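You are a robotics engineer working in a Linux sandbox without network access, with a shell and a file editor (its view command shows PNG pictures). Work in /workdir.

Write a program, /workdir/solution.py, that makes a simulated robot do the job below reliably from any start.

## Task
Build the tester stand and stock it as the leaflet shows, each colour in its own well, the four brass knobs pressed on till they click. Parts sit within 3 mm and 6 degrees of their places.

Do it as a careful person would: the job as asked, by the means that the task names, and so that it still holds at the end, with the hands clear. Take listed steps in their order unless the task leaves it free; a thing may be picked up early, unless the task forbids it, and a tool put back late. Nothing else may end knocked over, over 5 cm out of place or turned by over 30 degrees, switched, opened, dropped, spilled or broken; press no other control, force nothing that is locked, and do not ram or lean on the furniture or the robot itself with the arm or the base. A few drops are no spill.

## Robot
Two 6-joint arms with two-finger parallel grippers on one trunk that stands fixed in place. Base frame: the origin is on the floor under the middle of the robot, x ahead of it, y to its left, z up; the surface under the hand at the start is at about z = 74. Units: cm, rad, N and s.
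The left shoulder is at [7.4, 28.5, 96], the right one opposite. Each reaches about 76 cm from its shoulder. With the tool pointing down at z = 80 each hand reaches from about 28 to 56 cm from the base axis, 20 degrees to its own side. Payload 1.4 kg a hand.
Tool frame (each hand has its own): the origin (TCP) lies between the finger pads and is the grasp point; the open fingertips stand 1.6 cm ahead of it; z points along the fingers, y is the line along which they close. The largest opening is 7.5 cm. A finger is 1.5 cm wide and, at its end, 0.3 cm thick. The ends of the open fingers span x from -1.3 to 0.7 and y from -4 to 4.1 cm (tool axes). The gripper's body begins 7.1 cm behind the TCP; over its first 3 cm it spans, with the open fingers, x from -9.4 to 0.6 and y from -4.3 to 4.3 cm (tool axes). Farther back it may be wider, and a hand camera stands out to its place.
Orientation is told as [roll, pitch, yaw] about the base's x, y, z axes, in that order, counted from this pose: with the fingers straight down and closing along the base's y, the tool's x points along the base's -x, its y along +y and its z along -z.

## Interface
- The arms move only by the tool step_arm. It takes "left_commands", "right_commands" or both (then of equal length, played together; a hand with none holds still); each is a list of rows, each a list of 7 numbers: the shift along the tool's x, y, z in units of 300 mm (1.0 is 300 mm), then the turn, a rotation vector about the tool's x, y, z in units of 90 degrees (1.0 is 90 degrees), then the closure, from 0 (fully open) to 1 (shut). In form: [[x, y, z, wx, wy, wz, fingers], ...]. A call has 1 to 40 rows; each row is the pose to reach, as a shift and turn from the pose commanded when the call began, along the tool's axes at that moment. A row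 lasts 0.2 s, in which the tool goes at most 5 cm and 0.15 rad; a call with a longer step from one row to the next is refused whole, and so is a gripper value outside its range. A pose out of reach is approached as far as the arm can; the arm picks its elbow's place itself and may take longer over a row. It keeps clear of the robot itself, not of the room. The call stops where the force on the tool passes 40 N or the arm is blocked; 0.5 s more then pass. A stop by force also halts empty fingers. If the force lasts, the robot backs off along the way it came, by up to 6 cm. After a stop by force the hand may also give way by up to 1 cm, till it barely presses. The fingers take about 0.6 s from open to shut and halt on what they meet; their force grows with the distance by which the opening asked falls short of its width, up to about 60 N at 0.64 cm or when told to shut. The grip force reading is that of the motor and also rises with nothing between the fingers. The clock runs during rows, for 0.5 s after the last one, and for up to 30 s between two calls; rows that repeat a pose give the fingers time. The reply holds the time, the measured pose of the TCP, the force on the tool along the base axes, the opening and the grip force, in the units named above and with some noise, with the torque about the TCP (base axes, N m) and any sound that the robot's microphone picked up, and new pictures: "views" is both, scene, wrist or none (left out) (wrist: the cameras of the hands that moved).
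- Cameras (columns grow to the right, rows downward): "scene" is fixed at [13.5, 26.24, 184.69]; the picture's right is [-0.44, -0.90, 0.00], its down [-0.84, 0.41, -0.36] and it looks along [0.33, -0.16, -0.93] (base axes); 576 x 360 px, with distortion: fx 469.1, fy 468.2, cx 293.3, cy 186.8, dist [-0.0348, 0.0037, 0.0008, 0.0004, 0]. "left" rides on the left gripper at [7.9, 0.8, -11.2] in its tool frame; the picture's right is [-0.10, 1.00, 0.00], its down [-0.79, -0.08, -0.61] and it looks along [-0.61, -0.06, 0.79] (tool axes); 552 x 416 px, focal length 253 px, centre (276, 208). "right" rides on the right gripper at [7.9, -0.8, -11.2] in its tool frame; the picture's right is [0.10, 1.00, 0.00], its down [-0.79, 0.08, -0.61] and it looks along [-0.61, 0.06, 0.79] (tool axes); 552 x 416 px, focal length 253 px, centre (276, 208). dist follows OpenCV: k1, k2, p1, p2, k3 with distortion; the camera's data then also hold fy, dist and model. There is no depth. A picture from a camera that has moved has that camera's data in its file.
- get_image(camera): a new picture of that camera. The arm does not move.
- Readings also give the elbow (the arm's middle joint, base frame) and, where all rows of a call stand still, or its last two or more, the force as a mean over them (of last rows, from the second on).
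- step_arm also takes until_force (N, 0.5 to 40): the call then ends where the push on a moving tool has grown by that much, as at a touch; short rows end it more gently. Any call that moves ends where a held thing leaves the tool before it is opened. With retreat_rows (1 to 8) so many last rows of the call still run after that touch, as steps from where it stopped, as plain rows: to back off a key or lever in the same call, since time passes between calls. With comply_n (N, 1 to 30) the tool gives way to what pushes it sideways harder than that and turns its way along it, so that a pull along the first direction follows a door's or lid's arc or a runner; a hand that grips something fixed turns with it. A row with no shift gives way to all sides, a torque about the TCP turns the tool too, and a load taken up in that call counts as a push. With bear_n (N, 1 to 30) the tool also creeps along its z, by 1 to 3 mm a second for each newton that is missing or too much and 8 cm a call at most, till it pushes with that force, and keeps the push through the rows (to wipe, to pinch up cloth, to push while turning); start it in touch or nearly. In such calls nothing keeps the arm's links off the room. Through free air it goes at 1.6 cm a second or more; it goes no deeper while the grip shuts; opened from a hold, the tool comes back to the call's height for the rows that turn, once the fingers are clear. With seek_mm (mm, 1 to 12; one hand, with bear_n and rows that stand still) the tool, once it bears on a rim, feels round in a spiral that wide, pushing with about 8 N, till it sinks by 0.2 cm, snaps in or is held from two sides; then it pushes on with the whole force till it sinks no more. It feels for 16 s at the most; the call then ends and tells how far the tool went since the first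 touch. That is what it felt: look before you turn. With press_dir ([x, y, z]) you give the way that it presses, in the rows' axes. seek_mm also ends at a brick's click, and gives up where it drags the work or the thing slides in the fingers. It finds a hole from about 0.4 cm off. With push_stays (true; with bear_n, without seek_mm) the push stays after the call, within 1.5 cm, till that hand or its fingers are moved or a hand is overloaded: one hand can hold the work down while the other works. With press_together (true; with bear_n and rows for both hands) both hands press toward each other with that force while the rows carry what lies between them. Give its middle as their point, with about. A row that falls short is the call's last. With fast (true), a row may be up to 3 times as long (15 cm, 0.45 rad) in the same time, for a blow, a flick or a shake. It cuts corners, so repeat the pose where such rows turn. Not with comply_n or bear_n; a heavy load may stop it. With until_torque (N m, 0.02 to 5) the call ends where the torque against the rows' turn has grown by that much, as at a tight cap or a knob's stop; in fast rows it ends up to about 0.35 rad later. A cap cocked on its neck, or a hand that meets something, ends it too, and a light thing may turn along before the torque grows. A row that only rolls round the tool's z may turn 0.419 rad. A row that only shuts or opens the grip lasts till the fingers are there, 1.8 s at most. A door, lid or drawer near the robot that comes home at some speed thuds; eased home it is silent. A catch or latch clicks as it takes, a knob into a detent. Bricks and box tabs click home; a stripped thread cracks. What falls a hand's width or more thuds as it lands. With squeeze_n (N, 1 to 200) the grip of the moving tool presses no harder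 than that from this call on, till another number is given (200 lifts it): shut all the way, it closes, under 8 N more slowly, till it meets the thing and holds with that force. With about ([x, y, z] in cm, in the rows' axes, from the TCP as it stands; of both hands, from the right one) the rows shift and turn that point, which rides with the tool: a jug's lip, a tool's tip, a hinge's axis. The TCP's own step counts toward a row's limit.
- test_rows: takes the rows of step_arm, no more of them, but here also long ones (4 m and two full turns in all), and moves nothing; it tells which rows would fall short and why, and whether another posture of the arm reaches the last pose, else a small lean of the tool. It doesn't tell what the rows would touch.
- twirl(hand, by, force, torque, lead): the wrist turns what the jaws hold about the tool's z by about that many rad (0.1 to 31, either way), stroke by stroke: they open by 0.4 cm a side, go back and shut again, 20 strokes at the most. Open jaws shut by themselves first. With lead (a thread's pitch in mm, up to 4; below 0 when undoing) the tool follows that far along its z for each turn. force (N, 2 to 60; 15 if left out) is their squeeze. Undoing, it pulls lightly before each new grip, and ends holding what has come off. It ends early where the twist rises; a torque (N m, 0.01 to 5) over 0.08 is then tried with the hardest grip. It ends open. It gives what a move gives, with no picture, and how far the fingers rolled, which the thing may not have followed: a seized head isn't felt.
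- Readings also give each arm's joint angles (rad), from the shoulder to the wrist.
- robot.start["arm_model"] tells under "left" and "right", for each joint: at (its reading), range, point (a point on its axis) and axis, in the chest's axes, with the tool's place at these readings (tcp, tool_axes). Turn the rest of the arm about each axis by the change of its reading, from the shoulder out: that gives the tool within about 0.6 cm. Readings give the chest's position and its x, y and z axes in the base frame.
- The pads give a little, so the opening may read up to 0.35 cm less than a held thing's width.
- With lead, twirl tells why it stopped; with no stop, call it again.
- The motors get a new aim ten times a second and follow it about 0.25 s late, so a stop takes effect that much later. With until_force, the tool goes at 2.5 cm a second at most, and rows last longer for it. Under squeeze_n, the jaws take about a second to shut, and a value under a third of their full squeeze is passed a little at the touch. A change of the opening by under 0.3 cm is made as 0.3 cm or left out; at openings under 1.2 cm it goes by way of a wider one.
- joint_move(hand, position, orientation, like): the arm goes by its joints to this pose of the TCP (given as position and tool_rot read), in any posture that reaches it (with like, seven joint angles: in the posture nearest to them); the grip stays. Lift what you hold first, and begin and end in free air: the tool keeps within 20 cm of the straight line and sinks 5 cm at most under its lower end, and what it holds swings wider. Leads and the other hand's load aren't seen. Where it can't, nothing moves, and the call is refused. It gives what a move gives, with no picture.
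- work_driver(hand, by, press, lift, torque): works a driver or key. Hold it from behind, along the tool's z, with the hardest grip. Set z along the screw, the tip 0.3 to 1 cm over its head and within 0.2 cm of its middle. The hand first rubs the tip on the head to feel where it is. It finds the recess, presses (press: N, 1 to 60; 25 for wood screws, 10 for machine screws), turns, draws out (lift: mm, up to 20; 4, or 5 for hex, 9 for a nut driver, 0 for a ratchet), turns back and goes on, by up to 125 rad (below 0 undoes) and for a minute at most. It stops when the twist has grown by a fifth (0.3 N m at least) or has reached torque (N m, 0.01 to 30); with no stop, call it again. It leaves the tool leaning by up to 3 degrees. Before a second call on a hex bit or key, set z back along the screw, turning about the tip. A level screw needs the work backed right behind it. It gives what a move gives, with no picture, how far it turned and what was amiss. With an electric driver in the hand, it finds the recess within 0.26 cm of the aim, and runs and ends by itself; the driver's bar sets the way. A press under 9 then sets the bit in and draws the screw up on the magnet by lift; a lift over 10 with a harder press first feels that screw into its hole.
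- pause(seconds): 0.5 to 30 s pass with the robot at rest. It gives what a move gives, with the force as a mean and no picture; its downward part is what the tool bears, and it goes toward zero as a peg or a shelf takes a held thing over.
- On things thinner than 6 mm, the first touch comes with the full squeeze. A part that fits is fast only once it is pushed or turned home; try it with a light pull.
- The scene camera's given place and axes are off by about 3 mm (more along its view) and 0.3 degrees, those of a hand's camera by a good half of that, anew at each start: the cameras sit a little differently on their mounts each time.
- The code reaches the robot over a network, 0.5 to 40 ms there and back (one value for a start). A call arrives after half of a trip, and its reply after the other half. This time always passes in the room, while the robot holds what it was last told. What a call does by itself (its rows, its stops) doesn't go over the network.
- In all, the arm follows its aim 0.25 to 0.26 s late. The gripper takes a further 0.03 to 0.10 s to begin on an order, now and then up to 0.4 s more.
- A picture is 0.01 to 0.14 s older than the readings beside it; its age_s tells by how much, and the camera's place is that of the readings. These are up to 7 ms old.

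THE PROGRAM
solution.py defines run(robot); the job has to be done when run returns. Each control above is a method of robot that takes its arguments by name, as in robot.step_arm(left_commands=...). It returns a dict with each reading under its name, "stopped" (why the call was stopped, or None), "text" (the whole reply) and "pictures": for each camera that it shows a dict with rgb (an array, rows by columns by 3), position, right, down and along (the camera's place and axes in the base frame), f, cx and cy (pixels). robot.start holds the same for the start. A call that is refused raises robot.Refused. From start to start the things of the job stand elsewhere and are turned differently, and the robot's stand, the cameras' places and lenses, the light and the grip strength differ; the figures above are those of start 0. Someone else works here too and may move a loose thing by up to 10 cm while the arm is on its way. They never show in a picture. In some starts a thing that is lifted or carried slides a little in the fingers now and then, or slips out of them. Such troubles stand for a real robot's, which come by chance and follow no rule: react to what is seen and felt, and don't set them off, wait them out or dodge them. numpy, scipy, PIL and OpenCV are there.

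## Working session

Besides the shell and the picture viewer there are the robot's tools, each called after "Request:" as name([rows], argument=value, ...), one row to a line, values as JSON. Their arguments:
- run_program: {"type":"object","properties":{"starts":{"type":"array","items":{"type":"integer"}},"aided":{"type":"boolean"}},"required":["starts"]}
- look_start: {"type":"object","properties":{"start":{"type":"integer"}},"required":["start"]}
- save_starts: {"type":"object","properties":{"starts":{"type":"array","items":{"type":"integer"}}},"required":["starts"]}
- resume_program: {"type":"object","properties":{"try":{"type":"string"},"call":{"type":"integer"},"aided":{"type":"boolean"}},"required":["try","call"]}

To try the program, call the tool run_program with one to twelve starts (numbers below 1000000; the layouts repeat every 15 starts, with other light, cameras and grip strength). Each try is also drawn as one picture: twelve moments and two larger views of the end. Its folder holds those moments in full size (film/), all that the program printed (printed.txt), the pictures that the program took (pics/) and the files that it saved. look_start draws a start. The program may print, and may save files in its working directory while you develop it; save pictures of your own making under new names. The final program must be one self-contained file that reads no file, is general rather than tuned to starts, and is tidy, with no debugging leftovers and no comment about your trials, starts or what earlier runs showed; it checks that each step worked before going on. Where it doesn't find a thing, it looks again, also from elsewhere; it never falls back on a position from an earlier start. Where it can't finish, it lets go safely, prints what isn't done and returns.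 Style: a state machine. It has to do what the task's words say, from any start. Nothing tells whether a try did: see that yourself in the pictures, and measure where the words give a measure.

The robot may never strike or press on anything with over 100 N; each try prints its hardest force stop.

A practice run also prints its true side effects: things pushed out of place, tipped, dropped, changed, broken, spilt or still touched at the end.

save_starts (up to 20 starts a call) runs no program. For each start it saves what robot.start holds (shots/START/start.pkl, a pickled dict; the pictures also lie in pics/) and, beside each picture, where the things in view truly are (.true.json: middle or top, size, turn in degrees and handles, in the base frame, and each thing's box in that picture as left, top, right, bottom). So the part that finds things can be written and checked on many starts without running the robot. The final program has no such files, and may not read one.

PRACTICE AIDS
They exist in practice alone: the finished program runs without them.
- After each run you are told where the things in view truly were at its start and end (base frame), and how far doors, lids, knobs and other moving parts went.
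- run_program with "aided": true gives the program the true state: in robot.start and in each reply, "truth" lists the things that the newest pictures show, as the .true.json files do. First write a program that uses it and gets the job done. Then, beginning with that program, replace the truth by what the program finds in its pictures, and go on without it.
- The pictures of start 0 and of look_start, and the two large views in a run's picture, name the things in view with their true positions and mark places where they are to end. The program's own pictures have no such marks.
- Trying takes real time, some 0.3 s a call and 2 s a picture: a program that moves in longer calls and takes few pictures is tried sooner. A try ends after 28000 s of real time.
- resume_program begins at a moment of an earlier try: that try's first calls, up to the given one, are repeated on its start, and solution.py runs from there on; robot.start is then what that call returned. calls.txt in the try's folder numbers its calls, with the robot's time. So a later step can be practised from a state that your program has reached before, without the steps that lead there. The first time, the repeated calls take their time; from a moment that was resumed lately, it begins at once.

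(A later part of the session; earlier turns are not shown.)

```bash
cd /workdir && cat src/10_geom.py src/20_kin.py src/30_shapes.py
```

```text
from enum import Enum, auto
from functools import cached_property

import cv2
import numpy as np
from scipy.linalg import block_diag
from scipy.optimize import linear_sum_assignment
from scipy.spatial.transform import Rotation

TABLE = 74.0
UP = np.array([0.0, 0.0, 1.0])
rad = np.radians
norm = np.linalg.norm


# ---------------------------------------------------------------- rigid motions
# Poses are 4 x 4 matrices in cm; most of these functions also take stacks of them.

def rot_about(axis, angle):
    i, j = (axis + 1) % 3, (axis + 2) % 3
    R = np.zeros(np.shape(angle) + (3, 3))
    R[..., axis, axis] = 1
    R[..., i, i] = R[..., j, j] = np.cos(angle)
    R[..., j, i] = np.sin(angle)
    R[..., i, j] = -R[..., j, i]
    return R


def rot_x(angle):
    return rot_about(0, angle)


def rot_y(angle):
    return rot_about(1, angle)


def rot_z(angle):
    return rot_about(2, angle)


def rot(vector):
    return cv2.Rodrigues(np.asarray(vector, float))[0]


def rotvec(R):
    return Rotation.from_matrix(R).as_rotvec()


def frame(R=np.eye(3), p=(0, 0, 0)):
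    T = np.zeros(np.broadcast_shapes(R.shape[:-2], np.shape(p)[:-1]) + (4, 4))
    T[..., :3, :3], T[..., :3, 3], T[..., 3, 3] = R, p, 1
    return T


def shift(x=0.0, y=0.0, z=0.0):
    return frame(p=np.stack(np.broadcast_arrays(x, y, z), -1))


def flat(x, y, yaw=0.0, z=TABLE):
    return shift(x, y, z) @ frame(rot_z(yaw))


def inv(T):
    back = np.swapaxes(T[..., :3, :3], -1, -2)
    return frame(back, -(back @ T[..., :3, 3:])[..., 0])


def apply(T, points):
    points = np.asarray(points, float)
    moved = points @ np.swapaxes(T[..., :3, :3], -1, -2)
    return moved + (T[..., :3, 3] if points.ndim == 1 else T[..., None, :3, 3])


def twist(x):
    """The motion made of a shift x[:3] and a rotation vector x[3:]."""
    return frame(rot(x[3:]), x[:3])


def untwist(T):
    return np.r_[T[:3, 3], rotvec(T[:3, :3])]


def adjoint(T):
    """Carries a small twist from T's own axes into its parent's."""
    A = np.zeros((6, 6))
    A[:3, :3] = A[3:, 3:] = T[:3, :3]
    A[:3, 3:] = np.cross(T[:3, 3], T[:3, :3].T).T
    return A


def spreads(shifts, turns):
    """A twist's covariance from standard deviations in cm and degrees."""
    return np.diag(np.r_[np.broadcast_to(shifts, 3), rad(np.broadcast_to(turns, 3))] ** 2 + 1e-10)


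def yaw_of(T):
    return np.arctan2(T[..., 1, 0], T[..., 0, 0])


def tilt_of(T):
    return np.arccos(np.clip(T[..., 2, 2], -1, 1))


def wrap(angle):
    return (angle + np.pi) % (2 * np.pi) - np.pi


def grid(*axes):
    """Every combination of the given values, as one flat array for each axis."""
    return [a.ravel() for a in np.meshgrid(*[np.atleast_1d(a).astype(float) for a in axes], indexing="ij")]


# ---------------------------------------------------------------- arm kinematics
# Joints: swing, shoulder, elbow, wrist pitch, wrist bend, roll; the same signs on both arms.

TOOL_DOWN = np.diag([-1.0, 1.0, -1.0])
SHOULDER = {"left": np.array([6.0, 30.0, 96.0]), "right": np.array([6.0, -30.0, 96.0])}
MIRROR = {"left": 1.0, "right": -1.0}
UPPER_ARM, FOREARM, WRIST_LINK = 26.4, np.array([24.5, 0.0, 6.0]), 7.4
WRIST_IN_TOOL = np.array([-4.4, 0.0, -16.63])
JOINT_LOW = np.array([-2.5, -1.535, 0.245, -1.535, -1.535, -2.059])
JOINT_HIGH = np.array([2.5, 2.059, 3.054, 1.535, 1.535, 2.059])


def linkage(side, q):
    """The tool's pose, and each joint's point and axis."""
    R1 = rot_z(q[..., 0])
    R2 = R1 @ rot_y(q[..., 1])
    R3 = R2 @ rot_y(q[..., 2] - np.pi / 2)
    R4 = R3 @ rot_y(q[..., 3] - np.pi / 2)
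    R5 = R4 @ rot_x(-q[..., 4])
    R6 = R5 @ rot_z(-q[..., 5]) @ TOOL_DOWN
    shoulder = SHOULDER[side] + 2.0 * R1[..., 0]
    elbow = shoulder + UPPER_ARM * R2[..., 2]
    pitch = elbow + R3 @ FOREARM
    wrist = pitch - WRIST_LINK * R4[..., 2]
    points = np.stack([SHOULDER[side] + 0 * shoulder, shoulder, elbow, pitch, wrist, wrist], -2)
    axes = np.stack([R1[..., 2], R1[..., 1], R1[..., 1], R1[..., 1], -R4[..., 0], -R5[..., 2]], -2)
    return frame(R6, wrist - R6 @ WRIST_IN_TOOL), points, axes


def forward(side, q):
    return linkage(side, q)[0]


def jacobian(side, q, point):
    """How a point that rides on the tool shifts (rows 0 to 2) and turns (3 to 5) with each joint."""
    _, points, axes = linkage(side, q)
    return np.vstack([np.cross(axes, point - points).T, axes.T])


def inverse(side, T):
    """The joints for a tool pose; beyond the arm's reach, the elbow comes out under its limit."""
    x, y, z = np.moveaxis(apply(T, WRIST_IN_TOOL) - SHOULDER[side], -1, 0)
    swing = np.arctan2(y, x)
    along = (rot_z(-swing) @ T[..., :3, :3])[..., 2]
    bend = -np.arcsin(np.clip(along[..., 1], -1, 1))
    lean = np.arctan2(-along[..., 0], -along[..., 2])
    out, up = np.hypot(x, y) - 2.0 + WRIST_LINK * np.sin(lean), z + WRIST_LINK * np.cos(lean)
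    forearm = norm(FOREARM)
    cosine = (out ** 2 + up ** 2 - UPPER_ARM ** 2 - forearm ** 2) / (2 * UPPER_ARM * forearm)
    fold = np.arccos(np.clip(cosine, -1, 1))
    elbow = fold + np.arctan2(FOREARM[2], FOREARM[0])
    shoulder = np.arctan2(out, up) - np.arctan2(forearm * np.sin(fold), UPPER_ARM + forearm * np.cos(fold))
    rest = np.swapaxes(rot_z(swing) @ rot_y(lean) @ rot_x(-bend), -1, -2) @ T[..., :3, :3] @ TOOL_DOWN
    pitch = lean - shoulder - elbow + np.pi
    return np.stack([swing, shoulder, elbow - 2 * np.maximum(cosine - 1, 0), pitch, bend, -yaw_of(rest)], -1)


def joint_room(q):
    """How far the tightest joint is from where it stops being of use, in rad."""
    margins = np.array([0, 0, 0.15, 0, 0.15, 0])
    return np.minimum(q - JOINT_LOW - margins, JOINT_HIGH - q - [0, 0, 0, 0, 0.15, 0]).min(-1)


def within_reach(q, margin=0.0):
    return np.clip(q, JOINT_LOW + 0.02 + margin, JOINT_HIGH - 0.02 - margin)


def tool_pose(position, yaw=0.0, pitch=0.0):
    """Fingers down, then leant forward by pitch and turned to face yaw."""
    return frame(rot_z(yaw) @ rot_y(-np.asarray(pitch)) @ TOOL_DOWN, position)


# ---------------------------------------------------------------- shapes of the things

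def line(a, b, step=0.5):
    """Samples along a straight edge: rows of point and direction."""
    a, b = np.array(a, float), np.array(b, float)
    length = norm(b - a)
    trim = min(0.2, length / 3)
    at = np.linspace(trim, length - trim, max(2, int(length / step)))
    along = (b - a) / length
    return np.hstack([a + at[:, None] * along, np.tile(along, (len(at), 1))])


def outline(corners, step=0.5):
    return np.vstack([line(a, b, step) for a, b in zip(corners, corners[1:] + corners[:1])])


def oblong(x, y, z, half_x, half_y, step=0.5):
    return outline([(x + i * half_x, y + j * half_y, z) for i, j in ((-1, -1), (1, -1), (1, 1), (-1, 1))], step)


def ring(x, y, z, radius, count=20):
    a = np.arange(count) * 2 * np.pi / count
    return np.c_[x + radius * np.cos(a), y + radius * np.sin(a), z + 0 * a, -np.sin(a), np.cos(a), 0 * a]


def block(half_x, half_y, top, bottom=0.0, step=0.5):
    uprights = [line((x, y, bottom), (x, y, top), step) for x in (-half_x, half_x) for y in (-half_y, half_y)]
    return np.vstack([oblong(0, 0, z, half_x, half_y, step) for z in (bottom, top)] + uprights)


class Shape:
    """Edges to look for, and solids that hide and obstruct, about the middle of a thing's underside.

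    boxes: (x0, y0, z0, x1, y1, z1). rods: upright cylinders (x, y, radius, z0, z1).
    flanks: stretches of rod (the same five numbers) whose two sides show as edges. glass: rods that hide nothing.
    spots: for each colour, points that show it. crisp: the least share of its edges that a picture of it shows.
    """

    def __init__(self, edges=(), boxes=(), rods=(), flanks=(), glass=(), spots=None, crisp=0.75):
        self.edges = np.vstack(edges) if len(edges) else np.zeros((0, 6))
        self.boxes = np.array(boxes, float).reshape(-1, 6)
        self.rods = np.array(rods, float).reshape(-1, 5)
        self.flanks = np.array(flanks, float).reshape(-1, 5)
        self.all_rods = np.vstack([self.rods, np.reshape(glass, (-1, 5))])
        self.spots, self.crisp = spots or {}, crisp
        around = [(x - r, y - r, z0, x + r, y + r, z1) for x, y, r, z0, z1 in self.all_rods]
        corners = np.vstack([self.boxes, np.reshape(around, (-1, 6))]).reshape(-1, 3)
        self.low, self.high = corners.min(0), corners.max(0)

    def edges_from(self, eye):
        found = [self.edges]
        for x, y, radius, z0, z1 in self.flanks:
            to_eye = eye[:2] - (x, y)
            turn = np.arccos(min(1.0, radius / norm(to_eye)))
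            for a in np.arctan2(to_eye[1], to_eye[0]) + np.array([turn, -turn]):
                px, py = x + radius * np.cos(a), y + radius * np.sin(a)
                found.append(line((px, py, z0 - 0.1), (px, py, z1 + 0.1), 0.15))
        return np.vstack(found)

    def hides(self, points, eye, inset=0.06):
        ray = points - eye
        ray[np.abs(ray) < 1e-9] = 1e-9
        hidden = np.zeros(len(points), bool)
        for box in self.boxes:
            a, b = (box[:3] + inset - eye) / ray, (box[3:] - inset - eye) / ray
            enter, leave = np.minimum(a, b).max(1), np.maximum(a, b).min(1)
            hidden |= (enter < leave) & (enter < 1) & (leave > 0)
        for x, y, radius, z0, z1 in self.rods:
            start = eye[:2] - (x, y)
            a, b = (ray[:, :2] ** 2).sum(1), ray[:, :2] @ start
            root = np.sqrt(np.maximum(b * b - a * (start @ start - (radius - inset) ** 2), 0))
            low, high = (z0 + inset - eye[2]) / ray[:, 2], (z1 - inset - eye[2]) / ray[:, 2]
            enter = np.maximum((-b - root) / a, np.minimum(low, high))
            leave = np.minimum((-b + root) / a, np.maximum(low, high))
            hidden |= (enter < leave) & (enter < 1) & (leave > 0)
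        return hidden

    def distance(self, points):
        """How far each point is from the solids; below zero inside."""
        least = np.full(len(points), np.inf)
        for box in self.boxes:
            gap = np.maximum(box[:3] - points, points - box[3:])
            least = np.minimum(least, norm(np.maximum(gap, 0), axis=1) + np.minimum(gap.max(1), 0))
        for x, y, radius, z0, z1 in self.all_rods:
            gap = np.c_[norm(points[:, :2] - (x, y), axis=1) - radius, np.maximum(z0 - points[:, 2], points[:, 2] - z1)]
            least = np.minimum(least, norm(np.maximum(gap, 0), axis=1) + np.minimum(gap.max(1), 0))
        return least


def slab(half_x, half_y, height):
    return -half_x, -half_y, 0, half_x, half_y, height
```

```bash
cd /workdir && cat src/32_parts.py src/35_belief.py
```

```text
def wells(x, ys, z, radius, count=20):
    return [ring(x, y, z - 0.04, radius, count) for y in ys]


def lattice(xs, ys, zs):
    return np.column_stack(grid(xs, ys, zs))


def stepped_panel():
    profile = [(-5.5, 0), (5.5, 0), (5.5, HIGH_STEP), (-0.1, HIGH_STEP), (-0.1, LOW_STEP), (-5.5, LOW_STEP)]
    edges = [outline([(x, y, z) for x, z in profile]) for y in (-0.6, 0.6)]
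    edges += [line((x, -0.6, z), (x, 0.6, z), 0.3) for x, z in profile]
    edges += [ring(x, 0, z, 0.29, 10) for x, z in PINS]
    return Shape(edges, [slab(5.5, 0.6, LOW_STEP), (-0.1, -0.6, 0, 5.5, 0.6, HIGH_STEP)],
                 [(x, 0, 0.3, z, z + PIN) for x, z in PINS], [(x, 0, 0.29, z + 0.1, z + PIN - 0.3) for x, z in PINS],
                 spots={"shaded walnut": np.vstack([lattice((-4, -1), 0, 3), lattice((1, 4), 0, 7.5)])})


def tester_bottle(colour):
    rings = ((8.2, 0.845, 16), (6.33, 0.845, 16), (3.81, 1.535, 24), (1.98, 1.535, 24), (0.98, 1.28, 20))
    return Shape([ring(0, 0, *r) for r in rings], rods=[(0, 0, 0.85, 5.5, 8.2), (0, 0, 1.3, 1.0, 5.3), (0, 0, 1.54, 1.98, 3.81)],
                 flanks=[(0, 0, 0.845, 6.5, 8.0), (0, 0, 1.28, 4.0, 4.9), (0, 0, 1.535, 2.1, 3.7)],
                 glass=[(0, 0, 1.54, 0, 5.9)], spots={colour: lattice(0, (-0.4, 0.4), (3.9, 6.0, 7.0, 8.0))}, crisp=0.55)


def printed_leaflet():
    rules = [line((0, -20.1, z), (0, 20.1, z), 1.5) for z in (9.45, 18.25, 27.0)]
    sheet = outline([(0, -21.05, 0), (0, 21.05, 0), (0, 21.05, 30.1), (0, -21.05, 30.1)], 1.0)
    plan = outline([(0, -7.4, 1.15), (0, -17.85, 1.15), (0, -17.85, 8.0), (0, -7.4, 8.0)], 0.3)
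    return Shape([sheet, plan] + rules, [(0, -21.05, 0, 0.3, 21.05, 30.1)],
                 spots={"print": lattice(0, (-8.2, -11.4, -13.8, -16.2), (1.6, 3.2))})


BASE_TOP, SHELF_TOP, RACK_TOP, TRAY_TOP = 2.4, 1.4, 2.0, 1.8
SLOT_X, SIDE_YS, WELL_YS = 3.0, (12.5, -12.5), (7.0, 0.0, -7.0)
FRONT_ROW_X, JAR_Y, HOLDER_YS = -6.6, 9.0, (2.0, -2.0, -6.0, -10.0)
LOW_STEP, HIGH_STEP, PIN = 4.6, 9.0, 2.2
PINS = ((-2.85, LOW_STEP), (2.25, HIGH_STEP))
UPPER_HOLE_X, UPPER_WELL_X, BOARD_SLOT_X = -0.5, -0.72, 1.9
POCKET_YS, TRAY_YS = (-11.55, -6.05), (6.75, 2.25, -2.25, -6.75)
PANEL_DEPTH, BOARD_DEPTH, WELL_DEPTH, JAR_DEPTH, PEG = 1.5, 1.0, 0.7, 0.8, 1.2
PLAN_DOTS = [(0, y, z) for z in (6.35, 4.6) for y in (-10.15, -12.6, -15.08)]
BLANK_PAPER = (0, -6.3, 5.5)

BASE = Shape([block(9.8, 15.0, BASE_TOP, 0.3)] + wells(FRONT_ROW_X, [JAR_Y], BASE_TOP, 2.19, 24)
             + [oblong(SLOT_X, y, BASE_TOP - 0.03, 5.57, 0.67) for y in SIDE_YS]
             + wells(FRONT_ROW_X, HOLDER_YS, BASE_TOP, 0.31, 8), [slab(9.8, 15.0, BASE_TOP)],
             spots={"walnut": lattice((-8.8, -3.5, 3, 8.8), (-14, -7, 0, 7, 14), BASE_TOP)})
PANEL = stepped_panel()
SHELF_SPOTS = {"maple": lattice((-1.6, 0.8), (-13.5, -10, -3.5, 3.5, 10, 13.5), SHELF_TOP)}
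PLAIN_SHELF = Shape([block(2.5, 14.5, SHELF_TOP)] + wells(0, SIDE_YS, SHELF_TOP, 0.35, 10) + wells(0, WELL_YS, SHELF_TOP, 1.63),
                    [slab(2.5, 14.5, SHELF_TOP)], spots=SHELF_SPOTS)
SLOTTED_SHELF = Shape([block(2.8, 14.5, SHELF_TOP), oblong(BOARD_SLOT_X, 0, SHELF_TOP - 0.03, 0.25, 8.08)]
                      + wells(UPPER_HOLE_X, SIDE_YS, SHELF_TOP, 0.35, 10) + wells(UPPER_WELL_X, WELL_YS, SHELF_TOP, 1.63),
                      [slab(2.8, 14.5, SHELF_TOP)], spots=SHELF_SPOTS)
BOARD = Shape([block(0.2, 8.0, 12.5)], [slab(0.2, 8.0, 12.5)], spots={"maroon": lattice(-0.2, (-7, -2.5, 2.5, 7), (2.6, 5, 7, 11.8))})
RACK = Shape([block(6.3, 13.25, RACK_TOP)] + [oblong(0, y, RACK_TOP - 0.03, 5.6, 0.7) for y in POCKET_YS],
             [slab(6.3, 13.25, RACK_TOP)], spots={"grey": lattice(-5, (-2, 3, 8, 12), RACK_TOP)}, crisp=0.7)
TRAY = Shape([block(4.2, 9.0, TRAY_TOP)], [slab(4.2, 9.0, TRAY_TOP)],
             spots={"grey": lattice((-3.4, 0.5), (-8.3, -4.5, 0, 4.5, 8.3), TRAY_TOP)}, crisp=0.68)
KNOB = Shape([ring(0, 0, 0, 0.675, 16), ring(0, 0, 1.74, 0.59, 16)], rods=[(0, 0, 0.68, 0, 1.75)],
             flanks=[(0, 0, 0.675, 0.1, 1.0), (0, 0, 0.66, 1.3, 1.6)], spots={"brass": lattice(0, 0, (0.5, 1.2))})
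HOLDER = Shape([ring(0, 0, PEG, 0.59, 16), ring(0, 0, 3.4, 0.59, 16)] + [line((0, y, 3.8), (0, y, 8.4), 0.3) for y in (-0.36, 0.36)],
               [(-0.07, -0.35, 3.4, 0.07, 0.35, 8.4)], [(0, 0, 0.6, PEG, 3.4), (0, 0, 0.28, 0, PEG)],
               [(0, 0, 0.59, PEG + 0.1, 3.3), (0, 0, 0.27, 0.3, PEG - 0.1)], spots={"grey": lattice(0, 0, (1.8, 2.8))})
JAR = Shape([ring(0, 0, z, r, 24) for z, r in ((4.95, 2.04), (3.7, 2.07), (2.9, 2.1), (1.66, 2.1), (0.1, 2.05))],
            rods=[(0, 0, 2.08, 0, 5.0)], flanks=[(0, 0, 2.06, 0.4, 1.6), (0, 0, 2.07, 4.0, 4.7)],
            spots={"lid": lattice((-1, 1), (-1, 1), 4.95), "coffee": lattice(-1.9, (-0.8, 0, 0.8), (0.9, 3.3)),
                   "label": lattice(-1.95, (-0.8, 0, 0.8), 2.3)}, crisp=0.65)
LEAFLET = printed_leaflet()
EASEL = Shape(boxes=[(0.5, -21, 0, 15.0, 21, 0.5)], crisp=0.7)


# ---------------------------------------------------------------- what is known, and how well

class Belief:
    """One Kalman filter over the errors in the poses of arms, cameras and things.

    Each member has a slot in the error vector, tells how its pose (a twist in its own axes)
    depends on that vector, and takes corrections.
    """

    def __init__(self):
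        self.members, self.covariance = [], np.zeros((0, 0))

    def join(self, member, covariance):
        self.members.append(member)
        self.covariance = block_diag(self.covariance, covariance)
        return slice(len(self.covariance) - len(covariance), len(self.covariance))

    def spread(self, H):
        return H @ self.covariance @ H.T

    def learn(self, H, prior, x, posterior):
        """Takes in that H times the errors, once spread as prior, has been narrowed to x and posterior."""
        gain = np.linalg.solve(prior, H @ self.covariance).T
        self.covariance -= gain @ (prior - posterior) @ gain.T
        self.covariance = (self.covariance + self.covariance.T) / 2
        for member in self.members:
            member.correct(gain[member.slot] @ x)

    def measure(self, H, x, deviation):
        self.learn(H, self.spread(H) + deviation ** 2 * np.eye(len(x)), x, 0)

    def loosen(self, slot, covariance, kept=1.0):
        self.covariance[slot] *= kept
        self.covariance[:, slot] *= kept
        self.covariance[slot, slot] += covariance

    def redefine(self, slot, H):
        F = np.eye(len(self.covariance))
        F[slot] = H
        self.covariance = F @ self.covariance @ F.T


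class Thing:
    """Something whose place is kept relative to what carries it: another thing, an arm, or the table (None)."""

    def __init__(self, belief, name, shape=None, grip=None):
        self.belief, self.name, self.shape, self.grip = belief, name, shape, grip
        self.place = self.carrier = self.seat = self.home = None
        self.slot = belief.join(self, spreads(0, 0))

    @property
    def root(self):
        return self.carrier.root if isinstance(self.carrier, Thing) else self

    @property
    def known(self):
        return self.root.place is not None

    @property
    def pose(self):
        return self.place if self.carrier is None else self.carrier.pose @ self.place

    def sensitivity(self):
        if self.carrier is None:
            H = np.zeros((6, len(self.belief.covariance)))
        else:
            H = adjoint(inv(self.place)) @ self.carrier.sensitivity()
        H[:, self.slot] += np.eye(6)
        return H

    def sensitivity_from(self, other):
        """The same for the pose as seen from another member."""
        return self.sensitivity() - adjoint(inv(self.pose) @ other.pose) @ other.sensitivity()

    def correct(self, change):
        if self.place is not None:
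            self.place = self.place @ twist(change)

    def loosen(self, covariance):
        self.belief.loosen(self.slot, covariance)

    def put(self, carrier, place, covariance):
        self.carrier, self.place = carrier, place
        self.belief.loosen(self.slot, covariance, kept=0.0)
        return self

    def hand_over(self, carrier):
        self.belief.redefine(self.slot, self.sensitivity_from(carrier))
        self.carrier, self.place = carrier, inv(carrier.pose) @ self.pose

    def pinched_by(self, arm, hold):
        """Hands the thing to an arm whose fingers have centred it and squared it up; hold is the tool's pose as meant."""
        self.hand_over(arm)
        to_own = adjoint(inv(self.place) @ frame(p=PINCH))
        self.loosen(to_own @ spreads((0.06, 0.3, 0.06), (2, 0.6, 2)) @ to_own.T)
        if self.grip.round:
            points = [(0, 0, apply(hold, PINCH)[2] + z) for z in (-1, 1)]
        else:
            points = apply(hold, PINCH + np.array([(-1, 0, -1), (1, 0, -1), (0, 0, 1)]))
        across = self.place[1, :3]
        H = np.c_[np.tile(across, (len(points), 1)), np.cross(points, across)] @ self.sensitivity_from(arm)
        self.belief.measure(H, -apply(self.place, points)[:, 1], 0.015)


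class Limb:
    """An arm's true pose from its readings.

    Each joint is off by a constant and the whole arm by a shift, which about cancel for a hand over the middle of the table.
    The tool is also off by a twist that changes as the arm moves.
    """

    OFFSETS = np.array([0.012, 0.012, 0.035, 0.038, 0.024, 0.06])
    FLEX, JITTER = spreads(0.17, 0.42), spreads(0.04, 0.12)

    def __init__(self, belief, side):
        self.belief, self.side, self.q, self.width = belief, side, None, None
        self.offsets, self.mount, self.flex = np.zeros(6), np.zeros(3), np.zeros(6)
        middle = np.array([40, MIRROR[side] * 29, 94])
        causes = block_diag(np.diag(self.OFFSETS), 0.28 * np.eye(3))
        causes[6:, :6] = -jacobian(side, inverse(side, tool_pose(middle)), middle)[:3] * self.OFFSETS
        self.slot = belief.join(self, block_diag(causes @ causes.T, self.FLEX))
        self.camera = Thing(belief, "camera").put(self, nominal_mount(side), spreads(0.13, 0.2))

    def pose_at(self, q):
        return frame(p=self.mount) @ forward(self.side, q + self.offsets) @ twist(self.flex)

    def joints_for(self, pose):
        return inverse(self.side, frame(p=-self.mount) @ pose @ inv(twist(self.flex))) - self.offsets

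    def jacobian(self, q, point):
        return jacobian(self.side, q + self.offsets, point - self.mount)

    @property
    def pose(self):
        return self.pose_at(self.q)

    def sensitivity(self):
        pose, H = self.pose, np.zeros((6, len(self.belief.covariance)))
        to_own = block_diag(pose[:3, :3].T, pose[:3, :3].T)
        H[:, self.slot] = np.hstack([to_own @ self.jacobian(self.q, pose[:3, 3]), to_own[:, :3], np.eye(6)])
        return H

    def correct(self, change):
        self.offsets, self.mount, self.flex = self.offsets + change[:6], self.mount + change[6:9], self.flex + change[9:]

    def read(self, reply):
        angles = Rotation.from_euler("xyz", reply[f"{self.side}_tool_rot"])
        q = inverse(self.side, frame(angles.as_matrix() @ TOOL_DOWN, reply[f"{self.side}_position"]))
        moved = 0.0 if self.q is None else norm(q - self.q)
        kept = np.exp(-moved / 0.9)
        noise = (1 - kept ** 2) * self.FLEX + min(0.1 + moved / 0.01, 1) * self.JITTER
        self.belief.loosen(slice(self.slot.start + 9, self.slot.stop), noise, kept)
        self.q, self.flex, self.width = q, kept * self.flex, reply[f"{self.side}_width"]
```

```bash
cd /workdir && cat src/40_vision.py
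```

```text
# ---------------------------------------------------------------- pictures

CAMERA_PLACE = np.array([7.9, 0.8, -11.2])
CAMERA_AXES = np.array([[-0.096, 0.9954, 0.001], [-0.786, -0.076, -0.6135], [-0.6107, -0.059, 0.7897]])
FINGER = np.array([(0.65, 0.0, 1.3), (0.65, 0.3, 1.3), (-0.7, 0.0, 1.5), (-0.7, 0.3, 1.5), (0.65, 0.7, -1.6), (-3.1, 0.0, -1.6),
                   (0.65, 2.4, -5.2), (-5.2, 0.0, -3.9), (0.65, 2.4, -7.1), (0.65, 0.0, -7.1), (-5.2, 0.0, -7.1)])
COLOURS = {"walnut": (0.62, 0.44, 0.33), "shaded walnut": (0.4, 0.28, 0.2), "maple": (1.1, 0.93, 0.7), "maroon": (0.34, 0.15, 0.15),
           "grey": (0.56, 0.58, 0.6), "brass": (0.6, 0.46, 0.17), "coffee": (0.25, 0.19, 0.16), "print": (0.45, 0.35, 0.31),
           "lid": (0.65, 0.6, 0.59), "label": (0.6, 0.53, 0.38),
           "green": (0.33, 0.68, 0.32), "orange": (1.1, 0.66, 0.37), "blue": (0.26, 0.41, 0.85),
           "pink": (1.02, 0.63, 0.78), "purple": (0.6, 0.38, 0.85), "red": (0.78, 0.26, 0.24)}


def nominal_mount(side):
    m = MIRROR[side]
    axes = CAMERA_AXES * [1, m, 1] * np.array([m, 1, 1])[:, None]
    return frame(Rotation.from_matrix(axes.T).as_matrix(), CAMERA_PLACE * [1, m, 1])


def chroma(rgb):
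    return rgb / (np.sum(rgb, -1, keepdims=True) + 1e-6)


def likeness(rgb, name):
    """How much white-balanced colours look like the named one, from 0 to 1."""
    wanted = np.array(COLOURS[name])
    leeway = 0.02 + 0.25 * norm(chroma(wanted) - 1 / 3)
    lightness = np.log((rgb.sum(-1) + 0.03) / wanted.sum()) / (0.15 + 4 * leeway)
    return np.exp(-0.5 * ((chroma(rgb) - chroma(wanted)) ** 2).sum(-1) / leeway ** 2 - 0.5 * lightness ** 2)


class Picture:
    """A hand camera's picture. It is of use until that arm moves."""

    def __init__(self, data, limb, white=None):
        rgb = np.asarray(data["rgb"], np.float32)
        self.camera, self.focal = limb.camera, data["f"]
        self.centre = np.array([data["cx"] - 0.5, data["cy"] - 0.5])
        self.size = np.array(rgb.shape[1::-1])
        self.white = np.percentile(rgb[:self.size[1] // 2:4, ::4], 90, axis=(0, 1)).astype(np.float32) if white is None else white
        self.colour, self.colour_maps = rgb / self.white, {}
        self.smooth = cv2.GaussianBlur(self.colour ** 0.8, (0, 0), 0.6)
        self.blocked = np.zeros(rgb.shape[:2], np.uint8)
        self.block_fingers(limb, 4)
        self.block_out(limb, [(0.7, y, z) for y in (-6.5, 6.5) for z in (-6.7, -11.0)], 4)

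    def pixels(self, in_camera):
        return in_camera[..., :2] / np.maximum(in_camera[..., 2:], 0.5) * self.focal + self.centre

    def index(self, pixels):
        whole = np.clip(pixels.round().astype(int), 0, self.size - 1)
        return whole[..., 1], whole[..., 0]

    def block_out(self, limb, in_tool, margin):
        points = apply(inv(self.camera.pose) @ limb.pose, in_tool)
        if points[:, 2].min() > 0.5:
            hull = cv2.convexHull(np.clip(self.pixels(points), -5000, 5000).round().astype(np.int32))
            cv2.fillConvexPoly(self.blocked, hull, 1)
            cv2.polylines(self.blocked, [hull], True, 1, 2 * margin + 1)

    def block_spheres(self, centres, radii):
        for point, radius in zip(apply(inv(self.camera.pose), centres), radii):
            if point[2] > radius + 1:
                cv2.circle(self.blocked, self.pixels(point).round().astype(int).tolist(), int(self.focal * radius / point[2]), 1, -1)

    def block_fingers(self, limb, margin):
        for sign in (1, -1):
            finger = (FINGER + [0, limb.width / 2, 0]) * [1, sign, 1]
            for part in (finger[:6], finger[4:]):
                self.block_out(limb, part, margin)

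    def shows(self, pixels):
        return ((pixels > 3) & (pixels < self.size - 4)).all(-1) & (self.blocked[self.index(pixels)] == 0)

    @cached_property
    def response(self):
        """For eight directions, the strength of the best edge across it within three pixels."""
        gx, gy = (cv2.Sobel(self.smooth, cv2.CV_32F, *order) / 8 for order in ((1, 0), (0, 1)))
        xx, xy, yy = (gx * gx).sum(2), (gx * gy).sum(2), (gy * gy).sum(2)
        strength = np.minimum(np.sqrt(xx + yy) / 0.08, 1) * (self.blocked == 0)
        direction = np.arctan2(2 * xy, xx - yy)
        disc = cv2.getStructuringElement(cv2.MORPH_ELLIPSE, (7, 7))
        maps = [strength * np.maximum(np.cos(direction - k * np.pi / 4), 0) ** 2 for k in range(8)]
        return np.array([cv2.GaussianBlur(cv2.dilate(m, disc), (0, 0), 1.5) for m in maps])

    def colour_scores(self, colour, in_camera):
        if colour not in self.colour_maps:
            scores = np.where(self.blocked, 0, cv2.blur(likeness(self.colour, colour), (3, 3)) - 0.2)
            scores[[0, -1]] = scores[:, [0, -1]] = 0
            self.colour_maps[colour] = scores
        return self.colour_maps[colour][self.index(self.pixels(in_camera))]

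    def project(self, T, edges):
        """Edge samples under one pose in the camera's axes, or a stack of poses: points, pixels and normals."""
        points = apply(T, edges[:, :3])
        pixels = self.pixels(points)
        along = self.pixels(apply(T, edges[:, :3] + 0.01 * edges[:, 3:])) - pixels
        along /= norm(along, axis=-1, keepdims=True) + 1e-12
        return points, pixels, along[..., ::-1] * (-1, 1)

    def edge_scores(self, poses, edges):
        _, pixels, normals = self.project(poses, edges)
        bins = np.round(np.arctan2(normals[..., 1], normals[..., 0]) * 8 / np.pi).astype(int) % 8
        return np.where(self.shows(pixels), self.response[(bins, *self.index(pixels))] - 0.3, 0).mean(-1), pixels

    def nearest_edges(self, pixels, normals, reach):
        """Along each normal, the offset of the likeliest edge within reach pixels, and how clear it is (0 to 1)."""
        offsets = np.arange(-reach - 1.5, reach + 1.6, 0.5)
        tangents = normals[:, ::-1] * (1, -1)
        profile = 0
        for aside in (-1, 0, 1):
            at = (pixels[:, None] + offsets[:, None] * normals[:, None] + aside * tangents[:, None]).astype(np.float32)
            profile = profile + cv2.remap(self.smooth, at[..., 0], at[..., 1], cv2.INTER_LINEAR, borderMode=cv2.BORDER_REPLICATE) / 3
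        slope = norm(profile[:, 2:] - profile[:, :-2], axis=2)
        before, here, after, offsets = slope[:, :-2], slope[:, 1:-1], slope[:, 2:], offsets[2:-2]
        merit = np.sqrt(here) * ((here >= before) & (here >= after)) * np.exp(-0.5 * (offsets / reach) ** 2)
        best = np.arange(len(pixels)), merit.argmax(1)
        fine = 0.25 * (before[best] - after[best]) / np.minimum(before[best] - 2 * here[best] + after[best], -1e-9)
        clarity = np.clip((here[best] - 0.015) / 0.06, 0, 1) * (merit[best] > 0)
        return offsets[best[1]] + np.clip(fine, -0.5, 0.5), clarity


def distinct_best(scores, pixels, apart, keep):
    chosen = []
    for i in np.argsort(-scores)[:300]:
        if all(np.abs(pixels[i] - pixels[k]).mean() > apart for k in chosen):
            chosen.append(i)
        if len(chosen) == keep:
            break
    return chosen


class Fit:
    """Matches the edges of things that move as one to a picture.

    The unknown is a twist of the first thing as the camera sees it; the belief, and any slack, hold it to zero.
    """

    INDEPENDENT = 20

    def __init__(self, picture, group, others=(), slack=0):
        self.picture, self.thing, self.slack = picture, group[0], slack
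        back = inv(self.thing.pose)
        self.group = [(t, back @ t.pose) for t in group]
        self.solids = self.group + [(t, back @ t.pose) for t in others if t not in group]
        self.guess = inv(back @ picture.camera.pose)
        self.H = self.thing.sensitivity_from(picture.camera)
        self.prior = self.thing.belief.spread(self.H) + spreads(0.015, 0.05) + slack
        self.x = np.zeros(6)
        self.edges = self.visible_edges()
        points, pixels, _ = picture.project(self.guess, self.edges)
        self.count = int((picture.shows(pixels) & (points[:, 2] > 1)).sum())
        self.share = self.surprise = 0

    @property
    def relative(self):
        return self.guess @ twist(self.x)

    def unhidden(self, points, solids):
        eye, clear = inv(self.relative)[:3, 3], np.ones(len(points), bool)
        for thing, T in solids:
            back = inv(T)
            clear &= ~thing.shape.hides(apply(back, points), apply(back, eye))
        return clear

    def visible_edges(self):
        eye, edges = inv(self.relative)[:3, 3], []
        for thing, T in self.group:
            own = thing.shape.edges_from(apply(inv(T), eye))
            edges.append(np.hstack([apply(T, own[:, :3]), own[:, 3:] @ T[:3, :3].T]))
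        edges = np.vstack(edges)
        return edges[self.unhidden(edges[:, :3], self.solids)]

    def refine(self, x, reaches):
        """The twist that puts the edges on those nearby, with the rows, misses and weights of that match."""
        picture, information = self.picture, np.linalg.inv(self.prior)
        for reach in reaches:
            points, pixels, normals = picture.project(self.guess @ twist(x), self.edges)
            seen = picture.shows(pixels) & (points[:, 2] > 1)
            if seen.sum() < 6:
                return x, np.zeros((0, 6)), np.zeros(0), np.zeros(0), np.zeros(0)
            own, normals = self.edges[seen, :3], normals[seen]
            offsets, clarity = picture.nearest_edges(pixels[seen], normals, reach)
            targets = pixels[seen] + offsets[:, None] * normals
            for _ in range(4):
                T = self.guess @ twist(x)
                points = apply(T, own)
                misses = ((targets - picture.pixels(points)) * normals).sum(1)
                pull = np.c_[normals, -(normals * points[:, :2]).sum(1) / points[:, 2]] * picture.focal / points[:, 2:]
                J = np.c_[pull @ self.guess[:3, :3], np.cross(own, pull @ T[:3, :3])]
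                weights = clarity / (1 + (misses / (0.25 * reach)) ** 2) / (0.4 * reach) ** 2
                step = np.linalg.solve(J.T @ (J * weights[:, None]) + information, J.T @ (weights * misses) - information @ x)
                x, misses = x + step, misses - J @ step
        return x, J, misses, weights, clarity

    def starts(self):
        """The guess and, if the edges may be far from it, the best of many random twists."""
        def poses_at(xs):
            return self.guess @ frame(Rotation.from_rotvec(xs[:, 3:]).as_matrix(), xs[:, :3])

        edges = self.edges[self.picture.shows(self.picture.project(self.guess, self.edges)[1])]
        edges = edges[::max(1, len(edges) // 70)]
        draws = np.random.default_rng(0).multivariate_normal(np.zeros(6), self.prior, 2400, method="eigh")
        scatter = np.median(norm(self.picture.pixels(apply(poses_at(draws[:30]), edges[:, :3])).std(0), axis=1))
        if scatter < 1.5:
            return [np.zeros(6)], (4, 2.5)
        xs = 1.3 * draws[:int(25 * scatter ** 2)]
        if scatter > 6:
            best = xs[distinct_best(*self.picture.edge_scores(poses_at(xs), edges), 4, 8)]
            xs = (best[:, None] + 0.3 * draws[:200]).reshape(-1, 6)
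        return [np.zeros(6)] + list(xs[distinct_best(*self.picture.edge_scores(poses_at(xs), edges), 2.5, 5)]), (6, 4, 2.5)

    def run(self):
        if self.count < 8:
            return self
        information, best = np.linalg.inv(self.prior), -np.inf
        starts, reaches = self.starts()
        for x in starts:
            x, _, misses, _, clarity = self.refine(x, reaches)
            merit = (clarity * np.exp(-0.5 * (misses / 0.6) ** 2) - 0.25).sum() - 0.5 * x @ information @ x
            if merit > best:
                best, self.x = merit, x
        self.edges = self.visible_edges()
        self.x, J, misses, weights, clarity = self.refine(self.x, (2.5, 1.5, 1.5))
        self.count = len(misses)
        self.share = ((np.abs(misses) < 0.8) & (clarity > 0.1)).sum() / max(self.count, 1)
        weights = weights * min(1, self.INDEPENDENT / max(self.count, 1))
        self.weight, self.pull = J.T @ (J * weights[:, None]), J.T @ (weights * (misses + J @ self.x))
        estimate = np.linalg.solve(self.weight + information, self.pull)
        self.surprise = np.sqrt(estimate @ information @ estimate)
        return self

    def tint(self):
        """How well the colours agree where the things should show them; None if none is in sight."""
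        agreement = []
        for thing, T in self.group:
            for colour, points in thing.shape.spots.items():
                points = apply(T, points)
                pixels = self.picture.pixels(apply(self.relative, points))
                seen = self.picture.shows(pixels) & self.unhidden(points, [s for s in self.solids if s[0] is not thing])
                agreement += list(likeness(self.picture.colour[self.picture.index(pixels[seen])], colour))
        return np.mean(agreement) if agreement else None

    def accept(self, slack=0):
        self.thing.loosen(self.slack + slack)
        posterior = np.linalg.inv(self.weight + np.linalg.inv(self.prior + slack))
        self.thing.belief.learn(self.H, self.prior + slack, posterior @ self.pull, posterior)


def likely_places(picture, group, places, keep=4):
    """Of many places for the group's first thing, those where colours and edges agree best with the picture."""
    back, to_camera = inv(group[0].pose), inv(picture.camera.pose)
    middles = apply(to_camera, places[:, :3, 3] + 2 * UP)
    pixels = picture.pixels(middles)
    places = places[(middles[:, 2] > 3) & ((pixels > -60) & (pixels < picture.size + 60)).all(1)]
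    if len(places) == 0:
        return []
    tints = np.hstack([picture.colour_scores(colour, apply(to_camera @ places, apply(back @ thing.pose, points)))
                       for thing in group for colour, points in thing.shape.spots.items()]).mean(1)
    order = np.argsort(-tints)[:2500]
    places, tints = places[order], tints[order]
    group[0].place = places[0]
    edges = Fit(picture, group).edges
    scores, pixels = picture.edge_scores(to_camera @ places, edges[::max(1, len(edges) // 80)])
    return places[distinct_best(scores + tints, pixels, 6, keep)]
```

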